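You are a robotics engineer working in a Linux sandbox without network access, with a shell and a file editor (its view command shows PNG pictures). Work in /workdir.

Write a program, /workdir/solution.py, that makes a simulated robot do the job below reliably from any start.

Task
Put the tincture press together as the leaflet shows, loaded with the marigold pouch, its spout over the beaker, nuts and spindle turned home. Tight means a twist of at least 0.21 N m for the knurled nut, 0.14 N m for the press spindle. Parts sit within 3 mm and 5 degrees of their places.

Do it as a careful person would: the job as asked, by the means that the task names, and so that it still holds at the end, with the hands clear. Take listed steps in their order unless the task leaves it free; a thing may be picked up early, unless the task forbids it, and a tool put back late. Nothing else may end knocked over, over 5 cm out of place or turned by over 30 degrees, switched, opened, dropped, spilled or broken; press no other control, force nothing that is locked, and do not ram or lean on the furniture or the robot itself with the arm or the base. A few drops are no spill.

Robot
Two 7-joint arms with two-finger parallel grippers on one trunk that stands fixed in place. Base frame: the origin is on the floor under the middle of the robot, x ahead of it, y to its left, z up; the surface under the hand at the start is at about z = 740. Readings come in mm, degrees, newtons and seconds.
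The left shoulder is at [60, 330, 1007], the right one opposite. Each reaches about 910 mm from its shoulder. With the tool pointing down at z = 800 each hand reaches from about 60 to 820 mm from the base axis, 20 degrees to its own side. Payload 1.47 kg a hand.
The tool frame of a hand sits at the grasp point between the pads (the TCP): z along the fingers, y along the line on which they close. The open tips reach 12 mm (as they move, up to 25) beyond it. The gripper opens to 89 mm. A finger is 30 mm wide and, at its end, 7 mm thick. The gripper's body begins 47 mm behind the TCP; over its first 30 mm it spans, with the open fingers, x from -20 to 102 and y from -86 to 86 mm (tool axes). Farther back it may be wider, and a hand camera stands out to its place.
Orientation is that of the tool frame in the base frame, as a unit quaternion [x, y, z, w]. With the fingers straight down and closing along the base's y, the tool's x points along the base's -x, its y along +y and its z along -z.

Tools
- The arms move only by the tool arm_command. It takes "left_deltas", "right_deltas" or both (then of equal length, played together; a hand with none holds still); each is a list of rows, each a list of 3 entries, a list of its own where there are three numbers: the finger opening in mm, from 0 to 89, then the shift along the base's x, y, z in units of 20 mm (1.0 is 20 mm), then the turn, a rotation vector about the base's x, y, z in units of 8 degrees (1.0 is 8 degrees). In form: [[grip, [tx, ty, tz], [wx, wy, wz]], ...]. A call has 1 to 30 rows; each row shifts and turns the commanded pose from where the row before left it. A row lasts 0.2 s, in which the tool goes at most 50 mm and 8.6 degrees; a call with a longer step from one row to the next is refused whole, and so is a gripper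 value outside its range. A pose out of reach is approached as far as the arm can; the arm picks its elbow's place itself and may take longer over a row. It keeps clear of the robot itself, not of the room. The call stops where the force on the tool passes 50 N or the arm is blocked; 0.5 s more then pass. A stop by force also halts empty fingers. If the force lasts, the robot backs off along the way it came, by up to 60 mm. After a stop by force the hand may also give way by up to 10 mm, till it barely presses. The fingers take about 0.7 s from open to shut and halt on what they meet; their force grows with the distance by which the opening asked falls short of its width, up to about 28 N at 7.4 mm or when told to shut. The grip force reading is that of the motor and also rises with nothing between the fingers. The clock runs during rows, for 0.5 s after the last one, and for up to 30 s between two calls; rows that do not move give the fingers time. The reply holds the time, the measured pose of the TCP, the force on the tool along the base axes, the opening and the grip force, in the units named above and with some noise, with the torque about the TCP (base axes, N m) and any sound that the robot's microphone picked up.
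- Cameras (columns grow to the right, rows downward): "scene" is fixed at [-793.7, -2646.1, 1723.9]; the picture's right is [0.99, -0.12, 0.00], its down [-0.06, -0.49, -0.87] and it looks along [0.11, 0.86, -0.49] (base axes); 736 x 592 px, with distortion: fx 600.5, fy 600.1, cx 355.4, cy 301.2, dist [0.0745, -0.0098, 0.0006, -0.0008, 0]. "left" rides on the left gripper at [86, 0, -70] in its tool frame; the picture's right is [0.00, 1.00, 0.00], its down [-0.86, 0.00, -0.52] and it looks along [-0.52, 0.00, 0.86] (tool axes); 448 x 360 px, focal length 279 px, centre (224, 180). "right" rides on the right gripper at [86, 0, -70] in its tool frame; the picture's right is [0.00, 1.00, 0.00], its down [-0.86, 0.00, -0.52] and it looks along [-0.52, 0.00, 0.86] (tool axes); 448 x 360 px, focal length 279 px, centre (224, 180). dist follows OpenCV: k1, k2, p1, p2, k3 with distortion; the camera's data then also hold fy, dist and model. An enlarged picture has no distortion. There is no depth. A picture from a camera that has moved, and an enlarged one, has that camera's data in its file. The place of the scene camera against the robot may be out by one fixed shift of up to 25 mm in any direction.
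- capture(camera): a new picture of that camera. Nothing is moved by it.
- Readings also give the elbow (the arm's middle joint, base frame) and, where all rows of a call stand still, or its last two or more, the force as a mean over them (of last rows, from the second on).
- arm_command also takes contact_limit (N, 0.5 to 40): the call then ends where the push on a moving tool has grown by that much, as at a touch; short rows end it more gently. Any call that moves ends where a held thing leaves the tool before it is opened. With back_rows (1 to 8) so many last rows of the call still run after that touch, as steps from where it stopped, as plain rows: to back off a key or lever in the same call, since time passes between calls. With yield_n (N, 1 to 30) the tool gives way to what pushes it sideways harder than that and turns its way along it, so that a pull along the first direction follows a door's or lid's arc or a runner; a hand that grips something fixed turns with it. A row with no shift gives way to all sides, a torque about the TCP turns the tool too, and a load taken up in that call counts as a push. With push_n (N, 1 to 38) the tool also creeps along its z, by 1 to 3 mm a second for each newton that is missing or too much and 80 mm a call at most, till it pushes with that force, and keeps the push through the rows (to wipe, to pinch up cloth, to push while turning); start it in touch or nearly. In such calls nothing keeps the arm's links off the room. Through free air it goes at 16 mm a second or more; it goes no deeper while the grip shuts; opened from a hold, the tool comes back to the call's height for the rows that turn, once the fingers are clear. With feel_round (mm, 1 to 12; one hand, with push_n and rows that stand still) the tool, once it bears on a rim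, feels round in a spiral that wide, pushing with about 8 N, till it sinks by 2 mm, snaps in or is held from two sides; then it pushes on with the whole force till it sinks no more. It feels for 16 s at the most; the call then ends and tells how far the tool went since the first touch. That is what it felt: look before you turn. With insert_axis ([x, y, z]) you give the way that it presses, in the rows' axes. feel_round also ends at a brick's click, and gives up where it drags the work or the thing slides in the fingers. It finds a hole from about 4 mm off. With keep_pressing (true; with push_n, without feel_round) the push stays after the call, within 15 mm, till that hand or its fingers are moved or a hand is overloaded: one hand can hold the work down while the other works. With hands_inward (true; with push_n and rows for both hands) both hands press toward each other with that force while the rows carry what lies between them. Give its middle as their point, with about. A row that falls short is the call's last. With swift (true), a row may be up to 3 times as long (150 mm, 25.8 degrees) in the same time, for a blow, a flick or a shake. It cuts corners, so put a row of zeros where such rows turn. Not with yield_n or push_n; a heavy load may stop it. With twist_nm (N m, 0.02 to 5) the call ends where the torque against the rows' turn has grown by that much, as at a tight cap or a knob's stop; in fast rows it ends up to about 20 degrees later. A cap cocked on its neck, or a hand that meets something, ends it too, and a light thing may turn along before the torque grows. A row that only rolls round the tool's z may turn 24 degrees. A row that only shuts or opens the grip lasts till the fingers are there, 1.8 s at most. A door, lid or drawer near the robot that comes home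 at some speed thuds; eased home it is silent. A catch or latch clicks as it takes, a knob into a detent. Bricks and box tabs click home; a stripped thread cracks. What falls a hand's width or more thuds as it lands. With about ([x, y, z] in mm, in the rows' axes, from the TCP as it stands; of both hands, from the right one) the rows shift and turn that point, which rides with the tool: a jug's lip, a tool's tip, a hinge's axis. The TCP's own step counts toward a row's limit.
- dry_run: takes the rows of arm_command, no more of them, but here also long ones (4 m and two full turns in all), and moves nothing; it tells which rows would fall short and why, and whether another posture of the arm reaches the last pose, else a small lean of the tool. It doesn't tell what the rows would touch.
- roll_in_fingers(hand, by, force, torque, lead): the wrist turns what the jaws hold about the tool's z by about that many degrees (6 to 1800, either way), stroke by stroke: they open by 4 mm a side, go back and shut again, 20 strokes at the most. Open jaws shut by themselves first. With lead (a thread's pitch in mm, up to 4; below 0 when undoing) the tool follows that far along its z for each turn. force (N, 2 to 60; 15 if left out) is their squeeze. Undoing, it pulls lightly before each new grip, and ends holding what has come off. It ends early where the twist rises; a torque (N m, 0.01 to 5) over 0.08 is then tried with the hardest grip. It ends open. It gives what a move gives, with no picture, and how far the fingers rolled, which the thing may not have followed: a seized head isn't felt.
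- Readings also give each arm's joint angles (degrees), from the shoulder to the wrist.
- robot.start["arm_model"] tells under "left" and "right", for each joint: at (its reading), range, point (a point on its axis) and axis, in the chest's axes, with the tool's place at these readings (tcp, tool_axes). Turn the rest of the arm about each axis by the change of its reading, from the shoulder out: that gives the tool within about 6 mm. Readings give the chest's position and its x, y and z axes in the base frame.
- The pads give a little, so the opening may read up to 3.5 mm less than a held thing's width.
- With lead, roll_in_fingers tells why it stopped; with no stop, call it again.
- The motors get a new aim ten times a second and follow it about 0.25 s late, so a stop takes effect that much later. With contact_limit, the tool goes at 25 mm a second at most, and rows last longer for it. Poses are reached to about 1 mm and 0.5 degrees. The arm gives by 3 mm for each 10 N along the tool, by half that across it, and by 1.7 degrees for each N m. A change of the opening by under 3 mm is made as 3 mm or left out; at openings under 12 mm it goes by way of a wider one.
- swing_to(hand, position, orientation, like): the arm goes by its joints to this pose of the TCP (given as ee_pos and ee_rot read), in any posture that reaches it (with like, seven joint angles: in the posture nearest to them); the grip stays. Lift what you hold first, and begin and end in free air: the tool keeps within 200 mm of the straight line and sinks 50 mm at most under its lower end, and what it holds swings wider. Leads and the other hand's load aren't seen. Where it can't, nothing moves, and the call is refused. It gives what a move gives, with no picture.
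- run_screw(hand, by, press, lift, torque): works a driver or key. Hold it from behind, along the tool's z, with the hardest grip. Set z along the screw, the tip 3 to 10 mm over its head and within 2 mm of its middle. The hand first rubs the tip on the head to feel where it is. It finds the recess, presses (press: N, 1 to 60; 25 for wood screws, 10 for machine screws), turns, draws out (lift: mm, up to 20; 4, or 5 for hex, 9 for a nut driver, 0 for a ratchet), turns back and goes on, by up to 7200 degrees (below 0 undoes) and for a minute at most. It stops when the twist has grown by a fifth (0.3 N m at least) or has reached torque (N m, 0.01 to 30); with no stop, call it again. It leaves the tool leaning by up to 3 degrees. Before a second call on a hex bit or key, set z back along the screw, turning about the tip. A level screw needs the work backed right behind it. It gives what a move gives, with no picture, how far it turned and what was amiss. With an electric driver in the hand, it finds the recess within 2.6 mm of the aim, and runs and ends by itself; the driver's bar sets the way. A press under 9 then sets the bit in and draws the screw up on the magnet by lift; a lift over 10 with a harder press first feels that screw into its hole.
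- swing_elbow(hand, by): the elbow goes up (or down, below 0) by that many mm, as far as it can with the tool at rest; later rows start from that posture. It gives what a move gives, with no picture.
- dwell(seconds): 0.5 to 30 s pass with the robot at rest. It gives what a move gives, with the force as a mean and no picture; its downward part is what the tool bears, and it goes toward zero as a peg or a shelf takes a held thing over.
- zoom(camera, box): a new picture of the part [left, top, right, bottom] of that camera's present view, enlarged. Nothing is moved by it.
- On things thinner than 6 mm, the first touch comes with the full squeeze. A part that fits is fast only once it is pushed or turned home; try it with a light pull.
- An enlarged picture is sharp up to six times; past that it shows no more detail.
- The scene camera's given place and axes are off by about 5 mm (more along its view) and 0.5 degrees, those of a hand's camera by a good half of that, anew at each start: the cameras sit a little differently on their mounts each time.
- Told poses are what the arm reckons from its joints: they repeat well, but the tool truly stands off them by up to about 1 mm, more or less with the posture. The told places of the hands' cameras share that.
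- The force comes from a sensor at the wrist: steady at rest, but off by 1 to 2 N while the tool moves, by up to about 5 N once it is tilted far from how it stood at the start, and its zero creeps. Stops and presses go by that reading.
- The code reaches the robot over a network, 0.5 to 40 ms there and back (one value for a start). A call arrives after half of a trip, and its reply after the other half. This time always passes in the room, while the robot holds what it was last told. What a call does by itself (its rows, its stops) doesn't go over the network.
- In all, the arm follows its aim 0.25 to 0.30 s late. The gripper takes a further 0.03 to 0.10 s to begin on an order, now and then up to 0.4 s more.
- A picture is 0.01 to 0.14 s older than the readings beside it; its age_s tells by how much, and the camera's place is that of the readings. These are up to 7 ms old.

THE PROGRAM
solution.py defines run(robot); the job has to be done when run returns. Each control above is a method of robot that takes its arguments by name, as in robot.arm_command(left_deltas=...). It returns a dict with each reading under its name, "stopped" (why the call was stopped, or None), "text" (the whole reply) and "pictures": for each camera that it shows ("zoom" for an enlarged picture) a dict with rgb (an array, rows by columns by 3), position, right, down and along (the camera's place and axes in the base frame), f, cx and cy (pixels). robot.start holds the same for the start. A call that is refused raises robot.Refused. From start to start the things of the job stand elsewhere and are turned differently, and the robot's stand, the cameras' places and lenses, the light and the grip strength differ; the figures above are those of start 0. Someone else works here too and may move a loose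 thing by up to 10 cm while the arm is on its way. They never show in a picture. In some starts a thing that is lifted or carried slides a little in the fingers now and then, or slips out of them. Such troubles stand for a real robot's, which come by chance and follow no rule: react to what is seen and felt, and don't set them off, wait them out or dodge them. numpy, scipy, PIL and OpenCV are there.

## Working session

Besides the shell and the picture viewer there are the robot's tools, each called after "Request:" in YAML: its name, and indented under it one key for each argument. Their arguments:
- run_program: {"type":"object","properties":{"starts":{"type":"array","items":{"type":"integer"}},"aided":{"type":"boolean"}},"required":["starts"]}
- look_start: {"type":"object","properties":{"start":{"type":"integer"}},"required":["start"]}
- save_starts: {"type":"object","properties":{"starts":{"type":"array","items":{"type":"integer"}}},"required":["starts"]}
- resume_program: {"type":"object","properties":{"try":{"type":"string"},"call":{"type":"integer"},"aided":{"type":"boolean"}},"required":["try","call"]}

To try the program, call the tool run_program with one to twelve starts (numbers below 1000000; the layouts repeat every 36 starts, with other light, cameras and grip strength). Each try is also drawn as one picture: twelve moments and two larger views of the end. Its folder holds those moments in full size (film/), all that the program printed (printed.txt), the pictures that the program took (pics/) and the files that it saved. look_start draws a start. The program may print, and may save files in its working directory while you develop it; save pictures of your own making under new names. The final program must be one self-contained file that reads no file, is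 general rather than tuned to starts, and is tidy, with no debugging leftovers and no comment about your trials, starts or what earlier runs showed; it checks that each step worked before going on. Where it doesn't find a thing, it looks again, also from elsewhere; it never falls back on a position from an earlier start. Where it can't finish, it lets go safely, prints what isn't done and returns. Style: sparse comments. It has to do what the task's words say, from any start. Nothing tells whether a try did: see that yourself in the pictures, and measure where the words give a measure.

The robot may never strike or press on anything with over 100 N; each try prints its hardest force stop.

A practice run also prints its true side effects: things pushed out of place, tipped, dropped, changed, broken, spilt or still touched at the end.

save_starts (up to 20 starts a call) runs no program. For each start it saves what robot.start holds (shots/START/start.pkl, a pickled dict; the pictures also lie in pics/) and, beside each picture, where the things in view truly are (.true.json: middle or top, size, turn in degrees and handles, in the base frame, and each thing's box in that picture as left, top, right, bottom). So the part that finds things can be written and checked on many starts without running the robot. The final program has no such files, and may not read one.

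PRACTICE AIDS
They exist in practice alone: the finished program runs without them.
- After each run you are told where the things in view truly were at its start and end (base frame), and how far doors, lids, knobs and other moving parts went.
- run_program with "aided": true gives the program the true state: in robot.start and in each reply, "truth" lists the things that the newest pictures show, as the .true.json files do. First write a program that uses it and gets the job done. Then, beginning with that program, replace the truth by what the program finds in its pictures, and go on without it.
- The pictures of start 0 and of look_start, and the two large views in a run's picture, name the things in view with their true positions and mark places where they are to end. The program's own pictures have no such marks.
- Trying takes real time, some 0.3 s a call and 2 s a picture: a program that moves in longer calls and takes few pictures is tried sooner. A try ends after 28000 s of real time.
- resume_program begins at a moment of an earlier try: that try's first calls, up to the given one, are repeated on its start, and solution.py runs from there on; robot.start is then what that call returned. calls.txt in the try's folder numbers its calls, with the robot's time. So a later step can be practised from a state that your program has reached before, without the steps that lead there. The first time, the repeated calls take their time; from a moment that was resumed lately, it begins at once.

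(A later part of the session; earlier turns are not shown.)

```bash
cd /workdir; cat src/a_head.py src/b_shape.py src/c_parts.py
```

```text
"""Assembles the tincture press.  Lengths are in mm, angles in degrees, poses are 4 x 4 matrices."""
import collections
import functools
import itertools
from dataclasses import dataclass

import cv2
import numpy as np
from scipy import ndimage
from scipy.spatial.transform import Rotation

TABLE = 740.0
UP = np.array([0.0, 0.0, 1.0])


class Trouble(Exception):
    """A step did not work."""


class Lost(Trouble):
    """A loose part is not where it was thought to be."""


# ---------------------------------------------------------------- poses

def pose(position=(0, 0, 0), turn=(0, 0, 0)):
    """A pose from a position and a rotation vector, or a stack of poses from stacks of them."""
    position, turn = np.broadcast_arrays(np.asarray(position, float), np.asarray(turn, float))
    T = np.tile(np.eye(4), (*position.shape[:-1], 1, 1))
    T[..., :3, :3] = Rotation.from_rotvec(np.radians(turn).reshape(-1, 3)).as_matrix().reshape(T[..., :3, :3].shape)
    T[..., :3, 3] = position
    return T


def spin(angle):
    return pose(turn=np.multiply.outer(angle, UP))


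def tool_pose(position, yaw, tilt=0.0, roll=0.0):
    """Fingers down, the camera's side toward yaw; tilt swings the finger tips toward that side."""
    T = spin(yaw) @ pose(turn=np.multiply.outer(tilt, (0, -1, 0)))
    return pose(position) @ T @ pose(turn=np.multiply.outer(np.add(roll, 180), (1, 0, 0)))


def tool_angles(T):
    yaw, pitch, roll = Rotation.from_matrix(T[:3, :3]).as_euler("ZYX", degrees=True)
    return np.array([yaw, -pitch, wrap(roll - 180)])


def inverse(T):
    return np.linalg.inv(T)


def apply(T, points):
    return np.asarray(points, float) @ np.swapaxes(T[..., :3, :3], -1, -2) + (T[:, None] if T.ndim > 2 else T)[..., :3, 3]


def raised(T, height):
    return pose(height * UP) @ T


def turned(T, turn, about):
    return pose(about, turn) @ pose(-np.asarray(about)) @ T


def turn_between(A, B):
    return Rotation.from_matrix(B[:3, :3] @ A[:3, :3].T).as_rotvec(degrees=True)


def bearing(v):
    return np.degrees(np.arctan2(v[..., 1], v[..., 0]))


def yaw_of(T):
    return bearing(T[..., :3, 0])


def lean_of(T):
    return float(np.degrees(np.arccos(np.clip(T[2, 2], -1, 1))))


def wrap(angle, period=360.0):
    return (angle + period / 2) % period - period / 2


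def heading(angle):
    a = np.radians(angle)
    return np.stack([np.cos(a), np.sin(a), 0 * a], -1)


def length(v):
    return np.linalg.norm(v, axis=-1)


def unit(v):
    return v / np.maximum(length(v), 1e-9)[..., None]


def grid(*axes):
    return np.stack(np.meshgrid(*axes, indexing="ij"), -1).reshape(-1, len(axes)).astype(float)


def span(reach, step):
    return np.arange(-reach, reach + step / 2, step)


# ---------------------------------------------------------------- shapes

class Shape:
    """A part in its own frame (origin at the middle of its foot): solids, and the edges that a picture shows."""

    def __init__(self, glass=False):
        self.drums, self.boxes, self.walls, self.sides, self.curves, self.details = [], [], [], [], [], []
        self.glass = glass

    def drum(self, radius, z0, z1, bore=0.0, at=(0, 0)):
        self.drums.append((*at, bore, radius, z0, z1))
        return self

    def box(self, x0, x1, y0, y1, z0, z1):
        self.boxes.append(np.sort([[x0, y0, z0], [x1, y1, z1]], 0).astype(float))
        return self

    def ring(self, radius, z, at=(0, 0), arc=(0, 360)):
        count = int(np.clip(radius * 3, 24, 72) * (arc[1] - arc[0]) / 360)
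        out = heading(arc[0] + (np.arange(count) + 0.5) / count * (arc[1] - arc[0]))
        self.curves.append((radius * out + [*at, z], np.cross(UP, out)))
        return self

    def line(self, a, b, spacing=3.0):
        a, b = np.array([a, b], float)
        count = max(3, int(length(b - a) / spacing))
        self.curves.append((a + (np.arange(count)[:, None] + 0.5) / count * (b - a), np.tile(unit(b - a), (count, 1))))
        return self

    def square(self, half, z):
        for out in heading(np.arange(4) * 90):
            middle, along = half * out + z * UP, 0.75 * half * np.cross(UP, out)
            self.line(middle - along, middle + along, half / 6)
        return self

    def side(self, a, b, z0, z1):
        """An upright face that runs from a to b with the solid on its left; its outline counts as an edge."""
        self.sides.append((*Shape().line((*a, 0), (*b, 0), 5).curves[0], z0, z1))
        return self

    def wall(self, radius, z0, z1, at=(0, 0)):
        self.walls.append((*at, radius, z0, z1))
        return self

    def edges(self, eye, close=False):
        """Points and tangents of the edges, with the outlines as seen from eye."""
        curves = self.curves + self.details * close
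        for points, tangents, z0, z1 in self.sides:
            facing = np.cross(tangents[0], UP) @ (eye - points[0]) > 0
            curves.append((points + (z0 if facing else z1) * UP, tangents))
        for x, y, radius, z0, z1 in self.walls:
            away = eye[:2] - (x, y)
            if length(away) > 1.6 * radius:
                zs = np.linspace(z0, z1, int(np.clip((z1 - z0) / 2, 5, 20)))
                for out in heading(bearing(away) + np.degrees(np.arccos(radius / length(away))) * np.array([-1, 1])):
                    curves.append(((x, y, 0) + radius * out + zs[:, None] * UP, np.tile(UP, (len(zs), 1))))
        return np.vstack([c[0] for c in curves]), np.vstack([c[1] for c in curves])

    def hides(self, points, eye, grow):
        """Which of the points its solids, grown by so much, hide from eye."""
        hidden = np.zeros(len(points), bool)
        if self.glass:
            return hidden
        ray = eye - points
        ray = np.where(np.abs(ray) < 1e-9, 1e-9, ray)
        for low, high in self.boxes:
            a, b = (low - grow - points) / ray, (high + grow - points) / ray
            enter, leave = np.minimum(a, b).max(1), np.maximum(a, b).min(1)
            hidden |= (enter < leave) & (leave > 0) & (enter < 1)
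        for x, y, bore, radius, z0, z1 in self.drums:
            a, b = (z0 - grow - points[:, 2]) / ray[:, 2], (z1 + grow - points[:, 2]) / ray[:, 2]
            enter, leave = np.maximum(np.minimum(a, b), 0), np.minimum(np.maximum(a, b), 1)
            start, way = points[:, :2] - (x, y), ray[:, :2]
            nearest = np.clip(-(start * way).sum(1) / (way * way).sum(1), enter, np.maximum(enter, leave))
            near, r0, r1 = (length(start + t[:, None] * way) for t in (nearest, enter, leave))
            hidden |= (enter < leave) & (near < radius + grow) & (np.maximum(r0, r1) > (bore - grow if bore else -1))
        return hidden

    def prisms(self, T):
        """The solids at pose T as rows of x, y, yaw, half sizes, radius, bore and top."""
        rows = [(x, y, z1, 0, 0, radius, bore) for x, y, bore, radius, _, z1 in self.drums]
        rows += [(*(low + high)[:2] / 2, high[2], *(high - low)[:2] / 2, 0, 0) for low, high in self.boxes]
        rows = np.array(rows, float)
        tops = apply(T, rows[:, :3])
        return np.column_stack([tops[:, :2], np.full(len(rows), yaw_of(T)), rows[:, 3:], tops[:, 2]])

    def underside(self):
        points = [(x, y, z0) + radius * heading(np.arange(0, 360, min(60, 600 / radius)))
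                  for x, y, _, radius, z0, _ in self.drums]
        points += [grid(*(np.linspace(a, b, 2 + int((b - a) / 12)) for a, b in zip(low[:2], high[:2])), low[2:])
                   for low, high in self.boxes]
        return np.vstack(points)


def finger_reach(gap):
    """How far the finger tips stand beyond the TCP."""
    return np.sqrt(55 ** 2 - (np.clip(gap, 0, 89) / 2 - 8.985) ** 2) - 30.04


def finger_shape(gap):
    shape, y, z = Shape(), gap / 2, finger_reach(gap)
    lines = [((-12, 0.12, -1.4), (11, 0.12, -1.4), 1.4), ((-14.5, 0.12, -5), (-14.5, 0.12, -34), 1.4),
             ((16.13, 7.04, -4), (16.13, 7.04, -9 if gap > 70 else -12 if gap > 30 else -26), 0.6),
             ((16.13, 2.8, -2.66), (16.13, 6.2, -2.66), 0.35)]
    if gap < 60:
        lines.append(((7.83, 14.07, -12), (7.83, 14.07, -30), 1.5))
    if gap < 30:
        lines.append(((7.83, 9.5, -11.47), (7.83, 12.3, -11.47), 0.35))
    for s in (-1, 1):
        for a, b, spacing in lines:
            shape.line(np.add(a, (0, y, z)) * (1, s, 1), np.add(b, (0, y, z)) * (1, s, 1), spacing)
        shape.box(-15, 16, s * y, s * (y + 7), z - 45, z - 1)
        shape.box(-8, 8, s * (y + 7), s * (y + 14), z - 45, z - 11)
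        shape.box(-14, 14, s * (y + 2), s * (y + 50), -75, z - 35)
    return shape


def gripper_balls(gap):
    """The gripper and its camera as rows of x, y, z and radius in the tool frame."""
    y, z = gap / 2, finger_reach(gap)
    half = [grid((-16, -8, 0, 8, 16), (y, y + 7), z - np.array([0, 12, 24, 36]), [0]),
            grid((-8, 0, 8), [y + 14], z - np.array([9, 19, 29]), [0]),
            np.linspace((0, y + 9, z - 44, 14), (0, 42 + 0.38 * gap, -41 - 0.3 * gap, 14), 4),
            np.linspace((0, 42 + 0.38 * gap, -41 - 0.3 * gap, 14), (0, 40, -100, 14), 4)[1:],
            [(4, 30, -70, 25), (4, 10, -70, 25), (0, 16, -110, 38), (0, 16, -135, 38)]]
    half = np.vstack(half)
    middle = [[(-45, 0, -92, 20), (-45, 0, -110, 20), (93, 0, -80, 23), (72, 0, -95, 14), (52, 0, -110, 14)],
              grid([0], [0], np.arange(-160, -281, -30), [43])]
    return np.vstack([half, half * (1, -1, 1, 1), *middle])


# ---------------------------------------------------------------- the parts

RODS = ((0, 72), (0, -72))
ROD_TOP = 211.4


@dataclass(eq=False)
class Kind:
    name: str
    shape: Shape
    radius: float       # of the room that it takes on the table
    rings: list         # radius and height of the circles that it is spotted by
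    probe: tuple        # radius and height of the circle where its colour is read
    tint: tuple         # log of red to green and of blue to green against the table's, and their scatter
    period: float = 0   # the turn after which it looks the same; 0 if it is round
    width: float = 0    # between the fingers
    low: float = 0      # of the finger tips above its foot
    lift: float = 45    # till it is free of where it stood
    stand: float = 0    # of its foot above the table, in the rack
    rack: Shape = None  # the piece of the rack that it stands in


def base_shape():
    shape = Shape().drum(33, 0, 58).drum(40, 0, 16).box(-45, 50, -97, 97, 0, 13).box(-112, 0, -42, 42, 0, 13)
    shape.ring(33, 58).ring(40, 14).ring(22, 16, (-80.3, 0)).ring(24.8, 16, (-80.3, 0))
    shape.side((50, -76), (50, 76), 0, 13).side((-112, 24), (-112, -24), 0, 13)
    shape.side((28, 97), (-34, 97), 0, 13).side((-34, -97), (28, -97), 0, 13)
    shape.side((-49, 92), (-104, 43), 0, 13).side((-104, -43), (-49, -92), 0, 13)
    for at in RODS:
        shape.drum(10.9, 0, 58, at=at).ring(10.9, 58, at)
    return shape


def pan_shape():
    shape = Shape().drum(52.5, 0, 4).drum(52.5, 0, 20, 51).drum(4, 0, 12).box(-73, -52, -6.5, 6.5, 0, 12)
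    shape.ring(52.5, 20, arc=(-170, 170)).ring(50.7, 20, arc=(-170, 170)).ring(4, 11.5)
    for s, at in zip((1, -1), RODS):
        shape.drum(12, 0, 5, 4.5, at).box(-8, 8, s * 52, s * 66, 0, 5)
        shape.ring(12, 5, at, (s * 90 - 125, s * 90 + 125)).ring(4.35, 5, at)
        shape.line((-55, s * 6.5, 12), (-72, s * 6.5, 12), 1.5)
    return shape


def bar_shape():
    shape = Shape().box(-14, 14, -88, 88, 0, 16).drum(12, 16, 24, 6.4).ring(12, 24).ring(7.8, 24)
    for s, at in zip((1, -1), RODS):
        shape.ring(4.6, 16, at).side((s * 13.9, -s * 84), (s * 13.9, s * 84), 0, 16).side((s * 11, s * 88), (-s * 11, s * 88), 0, 16)
    return shape


def wheel_shape():
    shape = Shape().drum(38, 2, 8, 30).drum(35, 0, 10, 33).box(-12, 12, -12, 12, 0, 20)
    shape.ring(39, 5).ring(29, 5).square(12, 20).square(7.3, 20)
    for out in heading(np.arange(4) * 90):
        for across in (-4, 4):
            shape.line(*(r * out + across * np.cross(UP, out) + 5 * UP for r in (14, 27)))
    return shape


def drain_shape():
    shape = Shape().drum(26, 0, 12).ring(25, 12).ring(4.4, 12).wall(25.6, 1, 11)
    shape.details = round_shape(26, 12, [(r + step, 12) for r in (9.6, 13.6, 17.6, 21.6) for step in (0, 1.35)]).curves
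    return shape


def spindle_shape():
    shape = Shape().drum(5, 0, 57).drum(6, 57, 85).drum(13.5, 85, 99).drum(4.9, 99, 115)
    return shape.ring(13.7, 99).ring(13.8, 85.5).wall(14, 86, 98).wall(5, 36, 55)


def head_shape():
    shape = Shape().box(-4.9, 4.9, -4.9, 4.9, 0, 16).square(5, 16.2).square(5, 0)
    for corner in 5 * np.sqrt(2) * heading(45 + np.arange(4) * 90):
        shape.line(corner + 2 * UP, corner + 15 * UP, 2)
    return shape


def round_shape(radius, height, rings, bore=0.0, wall=None, glass=False):
    shape = Shape(glass).drum(radius, 0, height, bore)
    for ring in rings:
        shape.ring(*ring)
    return shape.wall(radius, *wall) if wall else shape


GREY = (-0.15, 0.15, 0.2)
GOLD = (-0.03, -0.7, 0.2)
BASE = Kind("press base", base_shape(), 100, [(33, 58), (40, 14)], (22, 58), (-0.7, 0.1, 0.2), 360)
ROD = Kind("rod", Shape().drum(3.84, 58, ROD_TOP - 1).ring(3, ROD_TOP).wall(3.84, 120, 185), 4, [], (), ())
BEAKER = Kind("beaker", round_shape(21, 38, [(21, 38), (19.45, 38), (21, 0.5)], wall=(2, 36), glass=True), 21,
              [(20.2, 38)], (10, 10), (-0.05, 0.05, 0.25), width=41, low=21)
PAN = Kind("juice pan", pan_shape(), 60, [(52, 20)], (30, 4), GREY, 360, width=4.9, low=6)
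DRAIN = Kind("drain plate", drain_shape(), 26, [(25.3, 12), (4.4, 12)], (24, 12), GREY, width=52, low=2.5)
BASKET = Kind("press basket", round_shape(29, 62, [(29.1, 62), (26.8, 62), (29, 0)], 26.7, (4, 58)), 29,
              [(28, 62)], (28, 62), GREY, width=57.5, low=42)
POUCH = Kind("marigold pouch", Shape().drum(23.5, 6, 36).drum(20, 0, 42).ring(24.3, 28).ring(20.5, 42).wall(24.3, 12, 30), 25,
             [(23.5, 32)], (12, 42), (-0.05, -0.25, 0.12), width=46.5, low=28)
PLATE = Kind("pressing plate", round_shape(26, 8, [(26, 8), (26, 0.5), (11.9, 24), (7.8, 24), (12, 8)]).drum(12, 8, 24, 5.5).wall(12, 9, 23),
             26, [(26, 8), (12, 24), (8, 24)], (20, 8), GREY, width=23.7, low=10)
TUBE = Kind("spacer tube", round_shape(9, 112, [(8.9, 112), (5.85, 112), (9, 0)], 4.7, (6, 108)), 9,
            [(9, 112), (5.5, 112)], (7.5, 112), GREY, width=17.6, low=91, lift=55,
            stand=8, rack=Shape().box(-22, 22, -35, 35, -8, 0).drum(4, 0, 55))
BAR = Kind("crossbar", bar_shape(), 20, [(12, 24), (7.5, 24)], (10, 24), GOLD, 180, width=28, low=2.5)
NUT = Kind("knurled nut", Shape().drum(13.5, 5, 15).drum(13, 5, 16, 4.3).drum(9, 0, 5).ring(13.05, 16).ring(4.3, 16).ring(13.7, 5).wall(14, 6, 14),
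           14, [(13.5, 16), (4.3, 16)], (9, 16), GOLD, width=27.7, low=3.5)
SPINDLE = Kind("press spindle", spindle_shape(), 14, [(13.7, 99)], (10.5, 99), GREY, width=27.7, low=83,
               stand=4, rack=Shape().box(-25, 25, -25, 25, -4, 32))
HEAD = Kind("square head of the spindle", head_shape(), 7, [], (), (), 90)
WHEEL = Kind("handwheel", wheel_shape(), 39, [(39, 5), (29, 5)], (34, 9), (0.9, 0.15, 0.3), 90, width=23.9, low=11.5)


@dataclass(eq=False)
class Step:
    kind: Kind
    onto: Kind
    seat: tuple         # of its foot in the frame of that part, where it is let go
    depth: float        # that it slides on
    sink: float = 0     # that it goes on from there, by its weight or its thread
    pitch: float = 0
    tight: float = 0    # N m


LEAFLET = (
    Step(BEAKER, BASE, (-80.3, 0, 14), 4),
    Step(PAN, BASE, (0, 0, 58), ROD_TOP - 58),
    Step(DRAIN, PAN, (0, 0, 4), 8),
    Step(BASKET, DRAIN, (0, 0, 0), 12),
    Step(POUCH, BASKET, (0, 0, 34), 28, 22),
    Step(PLATE, BASKET, (0, 0, 54), 8),
    *(Step(TUBE, BASE, (*at, 63), ROD_TOP - 63) for at in RODS),
    Step(BAR, BASE, (0, 0, 175), ROD_TOP - 175),
    *(Step(NUT, BASE, (*at, 198.5), ROD_TOP - 198.5, 7.5, 1.25, 0.21) for at in RODS),
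    Step(SPINDLE, BAR, (0, 0, -34), 58, 11, 3, 0.14),
    Step(WHEEL, HEAD, (0, 0, 0), 16),
)


class Part:
    def __init__(self, kind, place):
        self.kind, self.shape, self.place = kind, kind.shape, place

    @property
    def at(self):
        return self.place[:3, 3]

    def outline(self, margin):
        """Points round the part, so far out."""
        points = self.shape.edges(np.array([500.0, 0.0, 500.0]))[0]
        return apply(self.place, (points[::3, None] + margin * heading(np.arange(0, 360, 90))).reshape(-1, 3))
```

```bash
cd /workdir; cat src/d_see.py
```

```text
# ---------------------------------------------------------------- pictures

def sample(image, pixels):
    flat = pixels.reshape(-1, 2).astype(np.float32)
    rows = np.resize(flat, (-(-len(flat) // 1000), 1000, 2))
    values = cv2.remap(image, rows, None, cv2.INTER_LINEAR, borderMode=cv2.BORDER_REPLICATE)
    return values.reshape(len(rows) * 1000, -1)[:len(flat)].reshape(*pixels.shape[:-1], -1)


def edge_field(tone, blur):
    """Cosine and sine of twice the direction across the edge at each pixel, fading where it is faint."""
    smooth = cv2.GaussianBlur(tone, (0, 0), blur)
    gx, gy = (cv2.Sobel(smooth, -1, *order, scale=1 / 8) for order in ((1, 0), (0, 1)))
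    xx, yy, xy = (np.einsum("ijk,ijk->ij", a, b) for a, b in ((gx, gx), (gy, gy), (gx, gy)))
    field = cv2.GaussianBlur(np.dstack([xx - yy, 2 * xy, xx + yy]), (0, 0), blur)
    return field[..., :2] / (field[..., 2:] + 0.05 / (0.64 + blur ** 2))


def chroma(rgb):
    logs = np.log(rgb.astype(np.float32) + 4)
    return logs[..., ::2] - logs[..., 1:2]


def told_camera(data):
    T = pose(data["position"])
    T[:3, :3] = Rotation.from_matrix(np.stack([data[axis] for axis in ("right", "down", "along")], 1)).as_matrix()
    return T


class Picture:
    def __init__(self, data, arm):
        self.rgb, self.f = data["rgb"], data["f"]
        self.centre = np.array([data["cx"], data["cy"]]) - 0.5
        self.told = told_camera(data)
        self.arm, self.tool, self.fingers = arm, self.told @ inverse(arm.camera), finger_shape(arm.gap)
        self.load, self.grasp = arm.load, arm.grasp
        self.fields = {}

    def tone(self):
        return cv2.GaussianBlur(np.sqrt(self.rgb.astype(np.float32) + 4), (0, 0), 0.8)

    @property
    def camera(self):
        return self.told @ self.arm.mount

    @property
    def eye(self):
        return self.camera[:3, 3]

    def project(self, points):
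        local = (points - self.eye) @ self.camera[:3, :3]
        return self.centre + self.f * local[..., :2] / np.maximum(local[..., 2:], 1.0)

    def lift(self, pixels, z):
        """The points at height z that these pixels show."""
        flat = (np.asarray(pixels, float) - self.centre) / self.f
        rays = np.concatenate([flat, np.ones_like(flat[..., :1])], -1) @ self.camera[:3, :3].T
        return self.eye + rays * ((z - self.eye[2]) / np.minimum(rays[..., 2:], -0.05))

    def scale(self, point):
        """Pixels to the mm at this point."""
        return self.f / max((point - self.eye) @ self.camera[:3, 2], 20.0)

    def inside(self, pixels):
        return ((pixels > 4) & (pixels < np.array(self.rgb.shape[1::-1]) - 5)).all(-1)

    def shows(self, points, parts=()):
        """Which of the points lie in view and behind neither the fingers, what they hold, nor one of the parts."""
        seen = self.inside(self.project(points))
        solids = [(self.fingers, self.tool, 0.8), *((part.shape, part.place, -0.4) for part in parts)]
        if self.load and self.load not in parts:
            solids.append((self.load.shape, self.tool @ self.grasp, 1.5))
        for shape, place, grow in solids:
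            if seen.any():
                back = inverse(place)
                seen[seen] = ~shape.hides(apply(back, points[seen]), apply(back, self.eye), grow)
        return seen

    def edges_of(self, parts, others=()):
        points, tangents = [], []
        for part in parts:
            p, t = part.shape.edges(apply(inverse(part.place), self.eye), bool(self.scale(part.at) > 2.5))
            points.append(apply(part.place, p))
            tangents.append(t @ part.place[:3, :3].T)
        points, tangents = np.vstack(points), np.vstack(tangents)
        seen = self.shows(points, [*parts, *(other for other in others if other not in parts)])
        return points[seen], tangents[seen]

    def normals(self, points, tangents):
        along = unit(self.project(points + 0.2 * tangents) - self.project(points))
        return np.stack([-along[..., 1], along[..., 0]], -1)

    def support(self, points, tangents, blur):
        """For each edge point, from -1 to 1, how well an edge of the picture runs within about blur mm of it."""
        blur = float(np.clip(np.round(blur * self.scale(points.reshape(-1, 3).mean(0))), 0.6, 12))
        if blur not in self.fields:
            self.fields[blur] = edge_field(self.tone, blur)
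        field, (x, y) = sample(self.fields[blur], self.project(points)), np.moveaxis(self.normals(points, tangents), -1, 0)
        return field[..., 0] * (x * x - y * y) + field[..., 1] * 2 * x * y

    def find_edges(self, pixels, normals, reach):
        """The strongest edge within reach pixels along each normal: its offset and its strength."""
        step = max(0.5, reach / 16)
        offsets = span(reach + 2 * step, step)
        along = np.stack([normals[:, 1], -normals[:, 0]], 1)
        probes = pixels[:, None] + offsets[:, None] * normals[:, None]
        profile = sum(sample(self.tone, probes + k * along[:, None]) for k in (-1.5, 0, 1.5)) / 3
        slope = length(profile[:, 2:] - profile[:, :-2]) / (2 * step)
        before, here, after = slope[:, :-2], slope[:, 1:-1], slope[:, 2:]
        peak = (here >= before) & (here > after)
        offsets = offsets[2:-2]
        best = np.argmax(peak * np.sqrt(here) * np.exp(-0.5 * (offsets / (0.7 * reach)) ** 2), 1)
        a, b, c = (v[np.arange(len(best)), best] for v in (before, here, after))
        shift = np.clip(0.5 * (a - c) / np.minimum(a - 2 * b + c, -1e-6), -0.5, 0.5)
        return offsets[best] + shift * step, np.where(peak.any(1), b, 0.0)


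def adjust(model, spread, reaches):
    """Finds the small change that lays a model's edges on those of the pictures.

    model(change) gives a list of (picture, place, tangents), where place(change) gives the edge points; spread is
    how large each entry of the change is expected to be; reaches are the search widths in mm, one for each round.
    Returns the change and the share of the edge points that agree with it.
    """
    spread = np.array(spread, float)
    change = np.zeros(len(spread))
    free = np.flatnonzero(spread)
    agree = 0.0
    for reach in reaches:
        found = []
        for picture, place, tangents in model(change):
            if len(tangents) < 6:
                continue
            points = place(change)
            pixels, normals = picture.project(points), picture.normals(points, tangents)
            scale = picture.scale(points.mean(0))
            width = max(reach * scale, 2.0)
            offset, strength = picture.find_edges(pixels, normals, width)
            moved = [picture.project(place(change + 0.02 * np.eye(len(change))[k])) - pixels for k in free]
            slope = np.stack([(m * normals).sum(1) for m in moved], 1) / 0.02 / scale
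            clear = strength ** 2 / (strength ** 2 + 0.12 ** 2)
            found.append((offset / scale, slope, clear, clear / (1 + len(points) / 60), np.full(len(points), width / scale)))
        if not found:
            return change, 0.0
        miss, slope, clear, weight, size = (np.concatenate(column) for column in zip(*found))
        step = np.zeros(len(free))
        for narrowing in (0.8, 0.5, 0.35, 0.25):
            w = weight / (1 + ((miss - slope @ step) / (narrowing * size)) ** 2) ** 2 / (0.6 * size) ** 2
            normal = slope.T @ (slope * w[:, None]) + np.diag(spread[free] ** -2.0)
            step = np.linalg.solve(normal, slope.T @ (w * miss) - change[free] / spread[free] ** 2)
        change[free] += step
        agree = float(np.mean((np.abs(miss - slope @ step) < 0.55 * size) & (clear > 0.3)))
    return change, agree


def refine(parts, pictures, others, spread, reaches=(2, 1.2, 0.7, 0.5), frame=None):
    """Moves the parts as one body, by shifts and turns in frame, till they fit the pictures; returns how well."""
    frame = parts[0].place if frame is None else frame
    starts = [inverse(frame) @ part.place for part in parts]

    def move(change):
        there = frame @ pose(change[:3], change[3:])
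        for part, start in zip(parts, starts):
            part.place = there @ start
        return there

    def model(change):
        back = inverse(move(change))
        for picture in pictures:
            points, tangents = picture.edges_of(parts, others)
            yield picture, lambda c, home=apply(back, points): apply(frame @ pose(c[:3], c[3:]), home), tangents

    change, agree = adjust(model, spread, reaches)
    move(change)
    return agree


def rate(parts, pictures, others, motions, blur):
    """How well the pictures bear out the parts' edges after each of these motions."""
    total, count = np.zeros(len(motions)), 10
    for picture in pictures:
        points, tangents = picture.edges_of(parts, others)
        if len(points):
            thin = 1 + len(points) * len(motions) // 150000
            turn = np.swapaxes(motions[:, :3, :3], 1, 2)
            total += thin * picture.support(apply(motions, points[::thin]), tangents[::thin] @ turn, blur).sum(1)
            count += len(points)
    return total / count


def search(parts, pictures, others, changes, blur, frame=None):
    """Moves the parts by the best of these changes (shifts and turns in frame), the smaller where two fit alike."""
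    frame = parts[0].place if frame is None else frame
    motions = frame @ pose(changes[:, :3], changes[:, 3:]) @ inverse(frame)
    best = np.argmax(rate(parts, pictures, others, motions, blur) - 0.005 * length(changes))
    for part in parts:
        part.place = motions[best] @ part.place


def calibrate(arm, finger_views, press=(), press_views=()):
    """Corrects the camera's place on the hand from pictures of the fingers and, if given, of the press."""
    def remounted(picture, change):
        return picture.camera @ inverse(pose(change[..., :3], change[..., 3:6])) @ inverse(picture.camera)

    def fingers(picture):
        points, tangents = picture.fingers.edges(picture.eye)
        points, tangents = apply(picture.tool, points), tangents @ picture.tool[:3, :3].T
        inside = picture.inside(picture.project(points))
        return points[inside], tangents[inside]

    def shifted(change):
        return press[0].place @ pose(change[6:9], change[9] * UP) @ inverse(press[0].place)

    def model(_):
        for picture in finger_views:
            points, tangents = fingers(picture)
            yield picture, lambda c, view=picture, p=points: apply(remounted(view, c), p), tangents
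        for picture in press_views:
            points, tangents = picture.edges_of(press)
            yield picture, lambda c, view=picture, p=points: apply(remounted(view, c) @ shifted(c), p), tangents

    if not press:
        changes, rating = grid(span(7, 1), span(7, 1), span(12, 2), [0], [0], [0]), 0
        for picture in finger_views:
            points, tangents = fingers(picture)
            rating += picture.support(apply(remounted(picture, changes), points[::2]), tangents[::2], 0.4).sum(1)
        arm.mount = pose(changes[rating.argmax(), :3])
    spread = [2, 2, 3, 0.3, 0.3, 0.3] + [3, 3, 3, 1] * bool(press)
    change, agree = adjust(model, spread, (3, 2, 1.2, 0.8, 0.5, 0.4, 0.4)[0 if press else 2:])
    arm.mount = arm.mount @ pose(change[:3], change[3:6])
    if press:
        motion = shifted(change)
        for part in press:
            part.place = motion @ part.place
    return agree


def flat_changes(reach, step, turns=(0,)):
    return grid(span(reach, step), span(reach, step), [0], [0], [0], turns)


# ---------------------------------------------------------------- finding the parts

CELL = 1.25
NEAR_CORNER, FAR_CORNER = np.array([140, -700]), np.array([1060, 720])


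def plane(low, high, z, cell):
    xs, ys = (np.arange(a, b, cell) for a, b in zip(low, high))
    return grid(xs, ys, [z]).reshape(len(xs), len(ys), 3)


def ring_kernels(radius):
    half = int(radius / CELL) + 3
    down, across = np.mgrid[-half:half + 1, -half:half + 1] * CELL
    weight, angle = np.exp(-0.5 * ((np.hypot(down, across) - radius) / 0.8) ** 2), 2 * np.arctan2(down, across)
    return [(weight * wave(angle) / weight.sum()).astype(np.float32) for wave in (np.cos, np.sin)]


def tint_miss(kind, at, picture):
    """How far the colour at this place is from the kind's, in units of its scatter."""
    radius, z = kind.probe
    points = at + z * UP + radius * heading(np.arange(0, 360, 15))
    tint = np.median(chroma(sample(picture.rgb, picture.project(points))), 0) - picture.arm.table_tint
    return length(tint - kind.tint[:2]) / kind.tint[2]


def ring_centres(kind, picture, low, high):
    """Places between low and high where the picture shows the kind's circles, with a score for each."""
    (rows, columns), floor = picture.rgb.shape[:2], TABLE + kind.stand
    corners = picture.lift(grid((0, columns), (0, rows)), floor + kind.rings[0][1])[:, :2]
    low, high = np.maximum(low - kind.rings[0][0], corners.min(0)), np.minimum(high + kind.rings[0][0], corners.max(0))
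    if (high - low).min() < 2 * kind.rings[0][0]:
        return []
    response = 0
    for z, rings in itertools.groupby(kind.rings, key=lambda ring: ring[1]):
        points = plane(low, high, floor + z, CELL)
        pixels = picture.project(points)
        field = edge_field(sample(picture.tone, pixels), 0.6) * picture.inside(pixels)[..., None]
        kernels = [ring_kernels(radius) for radius, _ in rings]
        response += sum(cv2.filter2D(field[..., k], -1, pair[k], borderType=cv2.BORDER_CONSTANT)
                        for pair in kernels for k in (0, 1)) / len(kind.rings)
    peaks = np.argwhere((response == cv2.dilate(response, np.ones((13, 13), np.uint8))) & (response > 0.3))
    peaks = sorted(map(tuple, peaks), key=lambda peak: -response[peak])[:25]
    places = [np.array([*points[peak][:2], floor]) for peak in peaks]
    return [(response[peak] - 0.04 * tint_miss(kind, at, picture) ** 2, at) for peak, at in zip(peaks, places)]


def crowds(kind, at, part):
    """Whether a part of this kind at that place would stand inside the other part."""
    solids = part.shape.prisms(part.place)
    solids[:, 6] = 0
    return gaps(np.array([[*at[:2], 0.0, 0.0]]), solids).min() < 0.7 * min(kind.radius, 50)


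def rating(parts, pictures, others, blur=0.4):
    return rate(parts, pictures, others, np.eye(4)[None], blur)[0]


def locate(parts, pictures, others, reach=0, sag=0):
    """Fits upright parts, as one body, within reach (and sag in height) of where they were; returns their rating."""
    turning = bool(parts[0].kind.period) or len(parts) > 1
    if reach:
        search(parts, pictures, others, flat_changes(reach, 1.5, span(6, 3) if turning else [0]), 1.2)
    search(parts, pictures, others, flat_changes(2.4, 0.4), 0.3)
    refine(parts, pictures, others, (1, 1, sag, 0, 0, 2 * turning), (1.2, 0.8, 0.5, 0.5))
    return rating(parts, pictures, others)


def locate_load(arm, pictures):
    """Measures how the load sits in the fingers, where it may have slid and swung; returns its rating."""
    part, turning, fits = arm.load, bool(arm.load.kind.period), []
    pads = pose(apply(arm.tool, (0, 0, finger_reach(arm.gap) - 8))) @ spin(yaw_of(arm.tool))
    for slid in (False, True):
        part.place = arm.tool @ arm.grasp
        if slid:
            search([part], pictures, [], grid(span(9, 1.5), [0], np.arange(-12, 5, 1.5), [0], span(16, 4), [0]), 1.2, pads)
        search([part], pictures, [], grid(span(2, 0.5), span(1, 0.5), [0], [0], [0], span(2.4 * turning, 0.8)), 0.3, pads)
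        refine([part], pictures, [], (1, 0.4, 0.5 + slid, 0.5, 0.7 + slid, turning), (1.2, 0.8, 0.5, 0.5), pads)
        fits.append((rating([part], pictures, []) - 0.12 * slid, part.place))
    score, part.place = max(fits, key=lambda fit: fit[0])
    log("load", part.kind.name, fits[0][0], fits[1][0] + 0.12, vec(inverse(pads) @ part.place @ inverse(arm.tool @ arm.grasp) @ pads), off(part)); keep(pictures[-1], "load", part)  # DEV
    arm.grasp = inverse(arm.tool) @ part.place
    return score


def face(part, pictures, blur):
    """Turns a part to the yaw that its edges bear out best."""
    places = part.place @ spin(np.arange(0, part.kind.period or 1, 3))
    part.place = max(places, key=lambda place: rating([Part(part.kind, place)], pictures, [], blur))


def spot(kind, pictures, others, low, high):
    """Likely parts of this kind between the corners low and high, as pairs of a score and a part."""
    marks = [(*mark, picture) for picture in pictures for mark in ring_centres(kind, picture, low, high)]
    tried, found = [], []
    for _, at, picture in sorted(marks, key=lambda mark: -mark[0]):
        if len(tried) == 5 or any(length(at - old) < 8 for old in tried) or any(crowds(kind, at, other) for other in others):
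            continue
        tried.append(at)
        part = Part(kind, pose(at))
        face(part, [picture], 1.5)
        top = at + kind.probe[1] * UP + kind.probe[0] * heading(np.arange(0, 360, 45))
        fits = []
        for view in pictures:
            if view.shows(top, others).mean() > 0.7:
                seen = Part(kind, part.place)
                refine([seen], [view], others, (3, 3, 0, 0, 0, 3 * bool(kind.period)), (4, 2, 1.2))
                shift = inverse(part.place) @ seen.place
                fits.append((rating([seen], [view], others, 0.6), tint_miss(kind, seen.at, view), *shift[:3, 3], yaw_of(shift)))
        if fits:
            typical = np.median(fits, 0)
            part.place = part.place @ pose(typical[2:5], typical[5] * UP)
            found.append((typical[0] - 0.02 * np.min(fits, 0)[1] ** 2, part))
    return found


def take_stock(kinds, pictures, known, low=NEAR_CORNER, high=FAR_CORNER):
    """Parts of these kinds, the clearest first; what the pictures don't show is left out."""
    candidates = [candidate for kind in dict.fromkeys(kinds) for candidate in spot(kind, pictures, known, low, high)]
    wanted, found = list(kinds), []
    for score, part in sorted(candidates, key=lambda candidate: -candidate[0]):
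        if score > 0.42 and part.kind in wanted and not any(crowds(part.kind, part.at, other) for other in found):
            log("spotted", part.kind.name, score, part.at, yaw_of(part.place))  # DEV
            wanted.remove(part.kind)
            found.append(part)
    return found


def table_tint(pictures):
    points = plane((480, -300), (700, 300), TABLE, 8).reshape(-1, 3)
    return np.median(np.vstack([chroma(sample(view.rgb, view.project(points)))[view.shows(points)] for view in pictures]), 0)


def bare_table(cells, pictures):
    """Which cells belong to the stretch of smooth, table-coloured surface that the pictures show."""
    points, bare = cells.reshape(-1, 3), False
    for picture in pictures:
        pixels, smooth = picture.project(points), cv2.GaussianBlur(picture.rgb, (0, 0), 1.2)
        texture = cv2.morphologyEx(np.log(smooth + np.float32(4)), cv2.MORPH_GRADIENT, np.ones((9, 9), np.uint8))
        plain = length(chroma(sample(smooth, pixels)) - picture.arm.table_tint) < 0.17
        bare = bare | (picture.shows(points) & plain & (sample(texture, pixels).max(1) < 0.2))
    labels, _ = ndimage.label(ndimage.binary_opening(bare.reshape(cells.shape[:2]), np.ones((3, 3))))
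    return labels == np.bincount(labels.ravel(), minlength=2)[1:].argmax() + 1
```

```bash
cd /workdir; cat src/f_plan.py dev/hook.py dev/go.py dev/build.sh dev/L.sh dev/view.py
```

```text
# ---------------------------------------------------------------- room to move

def gaps(balls, prisms, give=0.0):
    """The distance from each ball (x, y, z, radius) to each upright prism, whose top is taken lower by give."""
    x, y, yaw, half_x, half_y, radius, bore, top = prisms.T.astype(np.float32)
    balls = balls.astype(np.float32)[..., None]
    dx, dy = balls[..., 0, :] - x, balls[..., 1, :] - y
    cos, sin = np.cos(np.radians(yaw)), np.sin(np.radians(yaw))
    across = np.hypot(np.maximum(abs(dx * cos + dy * sin) - half_x, 0), np.maximum(abs(dy * cos - dx * sin) - half_y, 0))
    across = np.maximum(np.maximum(across - radius, bore - across), 0)
    return np.hypot(across, np.maximum(balls[..., 2, :] - top + give, 0)) - balls[..., 3, :]


def block(x0, x1, y0, y1, top):
    return [(x0 + x1) / 2, (y0 + y1) / 2, 0, abs(x1 - x0) / 2, abs(y1 - y0) / 2, 0, 0, top]


def clearance(arm, tools, balls, prisms, give=0.0):
    """For each pose and each prism near by, the least distance from the balls that the tool carries and from the forearm."""
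    _, wrist, elbow = arm.posture(tools)
    links = wrist[:, None] + np.array([0, 0.25, 0.5])[:, None] * (elbow - wrist)[:, None]
    centres = np.concatenate([apply(tools, balls[:, :3]), links], 1)
    radii = np.broadcast_to(np.append(balls[:, 3], [60, 55, 55])[:, None], (*centres.shape[:2], 1))
    balls = np.concatenate([centres, radii], -1)
    near = gaps(balls[:, ::5].reshape(-1, 4), prisms).min(0) < 120
    near[0] = True
    return np.vstack([gaps(batch, prisms[near], give).min(1) for batch in np.array_split(balls, 1 + len(tools) // 40)])


def route(arm, goal, prisms):
    """Poses that lead up, across and down to the goal, as low as the prisms allow."""
    balls = gripper_balls(max(arm.gap, arm.opening))
    if arm.load:
        underside = apply(arm.grasp, arm.load.shape.underside())
        balls = np.vstack([balls, np.column_stack([underside, np.zeros(len(underside))])])
    start, end = arm.coordinates(arm.aim), arm.coordinates(goal)
    for height in np.arange(min(start[2], end[2]), 1220, 20):
        corners = np.array([start, start, end, end])
        corners[1:3, 2] = np.maximum(corners[1:3, 2], height)
        legs = [np.linspace(a, b, 1 + int(np.ceil(max(length((b - a)[:3]) / 44, length((b - a)[3:]) / 7.8))))
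                for a, b in itertools.pairwise(corners)]
        path, across = np.vstack(legs), np.repeat([False, True, False], [len(leg) for leg in legs])
        tools = arm.within_reach(tool_pose(path[:, :3], *path[:, 3:].T))
        drawn_in = length(tools[:, :3, 3] - path[:, :3]) > 3
        free = clearance(arm, tools, balls, prisms).min(1)
        aloft = apply(tools[across], balls[:, :3])[..., 2].min() > TABLE + 80
        if aloft and free[across].min() > 18 and (free[drawn_in] > 8).all() and arm.posture(tools)[0].min() > -3:
            return list(tools[np.append(length(np.diff(path, axis=0)) > 0.01, True)])
    raise Trouble(f"the {arm.hand} arm has no free way")


# ---------------------------------------------------------------- choosing a hold

@functools.cache
def holds_of(kind):
    """The poses of the tool, in a part's frame, in which it may hold the part, and a cost for each."""
    tilts = (-10, -5, 0, 5, 10, 15) if kind is PAN else (-20, -10, 0, 5, 10, 15, 20, 25, 30, 36, 42)
    holds, costs = [], []
    for tilt in tilts:
        # The part's axis crosses the pads near their lower corner, and that corner stays at the kind's height.
        inset = np.clip(4 / np.tan(np.radians(max(abs(tilt), 1))), 6, 15) * (1 if tilt >= 0 else -1)
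        hold = tool_pose((-inset, 0, kind.low), 0, tilt) @ pose((15 * np.sign(inset), 0, -finger_reach(kind.width)))
        if kind is PAN:
            ways = [(spin(angle) @ pose((50.8, 0, 0)) @ spin(turn), abs(tilt))
                    for angle in (0, 25, 50, 130, 150, -150, -130, -50, -25) for turn in (90, -90)]
        elif kind is BAR:
            ways = [(pose((0, along, 0)) @ spin(90), abs(along) / 3) for along in (0, -25, 25)]
        else:
            ways = [(np.eye(4), 0)]
        holds += [way @ hold for way, _ in ways]
        costs += [cost + (tilt / 10) ** 2 * (2 if tilt < 0 else 1) for _, cost in ways]
    return np.array(holds), np.array(costs)


def likenesses(kind):
    """The turns that leave a part of this kind as it was."""
    return spin(np.arange(0, 360, kind.period or 10))


def opening_for(kind):
    return kind.width + 16


def strain(arm, tools, gap, prisms, rise):
    """What each of these poses costs for being near things or near the end of the reach, also when raised by rise."""
    flat = tools.reshape(-1, 4, 4)
    room = np.minimum(arm.posture(flat)[0], arm.posture(raised(flat, rise))[0])
    turn = wrap(yaw_of(flat) - bearing(flat[:, :3, 3] - arm.shoulder))
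    able = (room > 6) & (np.abs(turn) < 150) & (arm.side * flat[:, 1, 3] > -260)
    cost = np.full(len(flat), np.inf)
    if able.any():
        free = np.maximum(clearance(arm, flat[able], gripper_balls(gap), prisms, 4), 0.1)
        cramped = np.where(free.min(1) > 3.5, (300 / free ** 2).sum(1), np.inf)
        cost[able] = cramped + 150 / (room[able] + 5) + (turn[able] / 80) ** 2
    return cost.reshape(tools.shape[:-2])


class Station:
    """A place where a part is taken or left, with the strain of each arm, hold and turn of the part there."""

    def __init__(self, arms, kind, place, prisms, gap, rise):
        self.places = place @ likenesses(kind)
        tools = self.places @ holds_of(kind)[0][:, None]
        self.costs = np.array([strain(arm, tools, gap, prisms, rise) for arm in arms])


Carry = collections.namedtuple("Carry", "cost arm hold source target")


def best_carry(arms, kind, source, target):
    """The cheapest way to bring a part from one station to another."""
    holds, costs = holds_of(kind)
    total = source.costs.min(2) + target.costs.min(2) + costs
    best = np.unravel_index(total.argmin(), total.shape)
    return Carry(total[best], arms[best[0]], holds[best[1]], *(end.places[end.costs[best].argmin()] for end in (source, target)))


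def best_stroke(arms, part, prisms):
    """The arm, the starting pose and the clockwise sweep with which a threaded part is turned best."""
    holds, costs = holds_of(part.kind)
    tools = pose(part.at) @ spin(np.arange(360, 0, -10)) @ holds[:, None]
    first = worst = np.array([strain(arm, tools, part.kind.width + 10, prisms, 35) for arm in arms]) + costs[:, None]
    totals = []
    for steps in range(1, 22):
        worst = np.maximum(worst, np.roll(first, -steps, 2))
        totals.append(worst + 400 / steps)
    steps, arm, *start = np.unravel_index(np.argmin(totals), np.shape(totals))
    if np.isinf(np.min(totals)):
        raise Trouble(f"no arm can turn the {part.kind.name}")
    return arms[arm], tools[tuple(start)], 10 * (steps + 1)


# ---- development hooks
import pickle as _pk, time as _tm
_LOG = open('log.txt', 'w'); _T0 = _tm.time(); _CLOCK = [0.0]; _N = [0]
np.set_printoptions(suppress=True, precision=2, linewidth=200)
def log(*a):
    print(f'[{_N[0]} {_CLOCK[0]:.0f}s rt{_tm.time() - _T0:.0f}]', *[round(float(x), 2) if isinstance(x, (float, np.floating)) else x for x in a], file=_LOG, flush=True)
LIMIT = 4500
class Spy:
    def __init__(s, robot): s.robot = robot; s.start = robot.start; s.Refused = robot.Refused; s.truth = robot.start.get('truth'); s.last = robot.start; _SPY.append(s); s.fill()
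    def fill(s):
        if 'left' in s.start.get('pictures', {}) and 'arm_model' in s.start: return
        old = _pk.load(open('/workdir/shots/0/start.pkl', 'rb'))
        s.start = {**{k: v for k, v in old.items() if k != 'pictures'}, **s.start, 'pictures': {h: s.capture(camera=h)['pictures'][h] for h in ('left', 'right')}}
    def __getattr__(s, name):
        def call(**kw):
            if _tm.time() - _T0 > LIMIT: raise RuntimeError('dev time limit')
            r = getattr(s.robot, name)(**kw); _N[0] += 1
            if 'clock' in r: _CLOCK[0] = r['clock']
            if r.get('truth'): s.truth = r['truth']
            if 'left_elbow' in r: s.last = r
            if 'out of reach' in r['text']: log('REACH', [l for l in r['text'].split('\n') if 'out of reach' in l])
            if r.get('stopped') and 'as much as was asked' not in r['stopped']: log('STOP', r['stopped'][:110])
            for l in r['text'].split('\n'):
                if 'sound' in l or 'heard' in l or 'microphone' in l: log('SOUND', l)
            return r
        return call
_K = [0]
def keep(p, tag, extra=None):
    _K[0] += 1
    if isinstance(extra, Part): extra = [extra]
    if isinstance(extra, list): extra = [(q.kind.name, q.place) for q in extra]
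    _pk.dump(dict(png=cv2.imencode('.png', p.rgb)[1], f=p.f, centre=p.centre, told=p.told, tool=p.tool, gap=p.gap0, hand=p.arm.hand,
                  mount=p.arm.mount, camera=p.arm.camera, extra=extra, tint=p.arm.table_tint, load=p.load and (p.load.kind.name, p.grasp)), open(f'k{_K[0]:03d}_{_N[0]}_{tag}.pkl', 'wb'))
_pinit = Picture.__init__
def _pi(s, data, arm): _pinit(s, data, arm); s.gap0 = arm.gap
Picture.__init__ = _pi
def vec(T): return np.r_[T[:3, 3], Rotation.from_matrix(T[:3, :3]).as_rotvec(degrees=True)]
_SPY = []
def off(part):
    L = [t for t in _SPY[-1].truth or [] if part.kind.name in t['name']]
    if not L: return ''
    t = min(L, key=lambda t: length(np.array(t['centre'][:2]) - part.at[:2]))
    at = np.array([*t['centre'][:2], t['foot_top_z'][0]]); yaw = t['yaw'] + 90 * (part.kind in (PAN, BAR))
    if part.kind is PAN: at = at + 10.3 * heading(yaw)
    return f"ERR {(part.at - at).round(1)} yaw {wrap(yaw_of(part.place) - yaw, part.kind.period) if part.kind.period else yaw:.1f} tilt {t['tilt']}/{lean_of(part.place):.1f} true {at.round(1)}"
def save_state(job, tag):
    S = dict(press=[(p.kind.name, p.place) for p in job.press], loose=[(p.kind.name, p.place) for p in job.loose], fixtures=job.fixtures, free_table=job.free_table, surveys=job.surveys,
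             arms=[dict(mount=a.mount, table_tint=a.table_tint, camera=a.camera, focal=a.focal, frame=a.frame, aim=a.aim, opening=a.opening, shoulder=a.shoulder, grasp=a.grasp, load=a.load and a.load.kind.name) for a in job.arms])
    _pk.dump(S, open(f'state_{tag}_{_N[0]}.pkl', 'wb'))
KINDS = {k.name: k for k in (BASE, ROD, HEAD, *(s.kind for s in LEAFLET))}
def load_state(job, f):
    S = _pk.load(open(f, 'rb'))
    job.press, job.loose = ([Part(KINDS[n], T) for n, T in S[k]] for k in ('press', 'loose'))
    job.fixtures, job.free_table, job.surveys = S['fixtures'], S['free_table'], S['surveys']
    for a, d in zip(job.arms, S['arms']):
        a.__dict__.update(d)
        if a.load: a.load = Part(KINDS[a.load], a.tool @ a.grasp)
import traceback
def run(robot):
    job = Job(Spy(robot))
    try:
        if RESUME: load_state(job, RESUME)
        else: job.get_ready()
        for k, step in enumerate(LEAFLET):
            if not FIRST <= k < STEPS: continue
            if not (RESUME and k == FIRST and SCREW_ONLY):
                save_state(job, k)
                job.persist(job.fit, step)
            if step.pitch:
                save_state(job, f'{k}s')
                job.persist(job.screw, step)
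        save_state(job, STEPS)
        for arm in job.arms: job.park(arm)
    except Exception:
        log('FAIL', traceback.format_exc())
    log('done')
STEPS = 13; FIRST = 0; RESUME = None; SCREW_ONLY = False
#!/bin/bash
# build.sh FILE...: sources + hooks + given dev files; build.sh final: tidy program
cd /workdir
if [ "$1" = final ]; then cat src/*.py | grep -v '# DEV$' > solution.py
else cat src/*.py dev/hook.py "$@" > solution.py; fi
python -m py_compile solution.py && wc -l solution.py
#!/bin/bash
# L.sh RUN FROMCALL TOCALL [grep pattern]
sed -E 's/ +/ /g; s/ rt[0-9]+//; s/\[ /[/g; s/ \]/]/g' /workdir/runs/$1/log.txt | awk -v a=$2 -v b=$3 '{n=substr($1,2)+0; if (n>=a && n<=b) print}' | grep -E "${4:-.}" | cut -c1-${W:-150}
from lib import *
KINDS = {k.name: k for k in (BASE, ROD, HEAD, *(s.kind for s in LEAFLET))}
def getk(f,arm=None):
    p=kept(f,arm); d=pickle.load(open(f,'rb'))
    p.parts=[Part(KINDS[n],T) for n,T in (p.extra or [])]
    if d.get('load'):
        n,g=d['load']; same=[q for q in p.parts if q.kind.name==n and length(q.at-(p.tool@g)[:3,3])<15]
        p.load,p.grasp=(same[0] if same else Part(KINDS[n],p.tool@g)),g
    return p
if __name__=='__main__':
    ims=[]
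    for k in sys.argv[3:]:
        for f in sorted(glob.glob(f'/workdir/runs/{sys.argv[1]}/k{k}*.pkl')):
            p=getk(f); up=float(sys.argv[2])
            im=overlay(p,p.edges_of(p.parts)[0],up=up) if p.parts else p.rgb.copy()
            cv2.putText(im,f.split('/')[-1][:-4],(4,14),0,.5,(255,255,0),1); ims.append(im)
    tile(ims,'/tmp/a.png')
```

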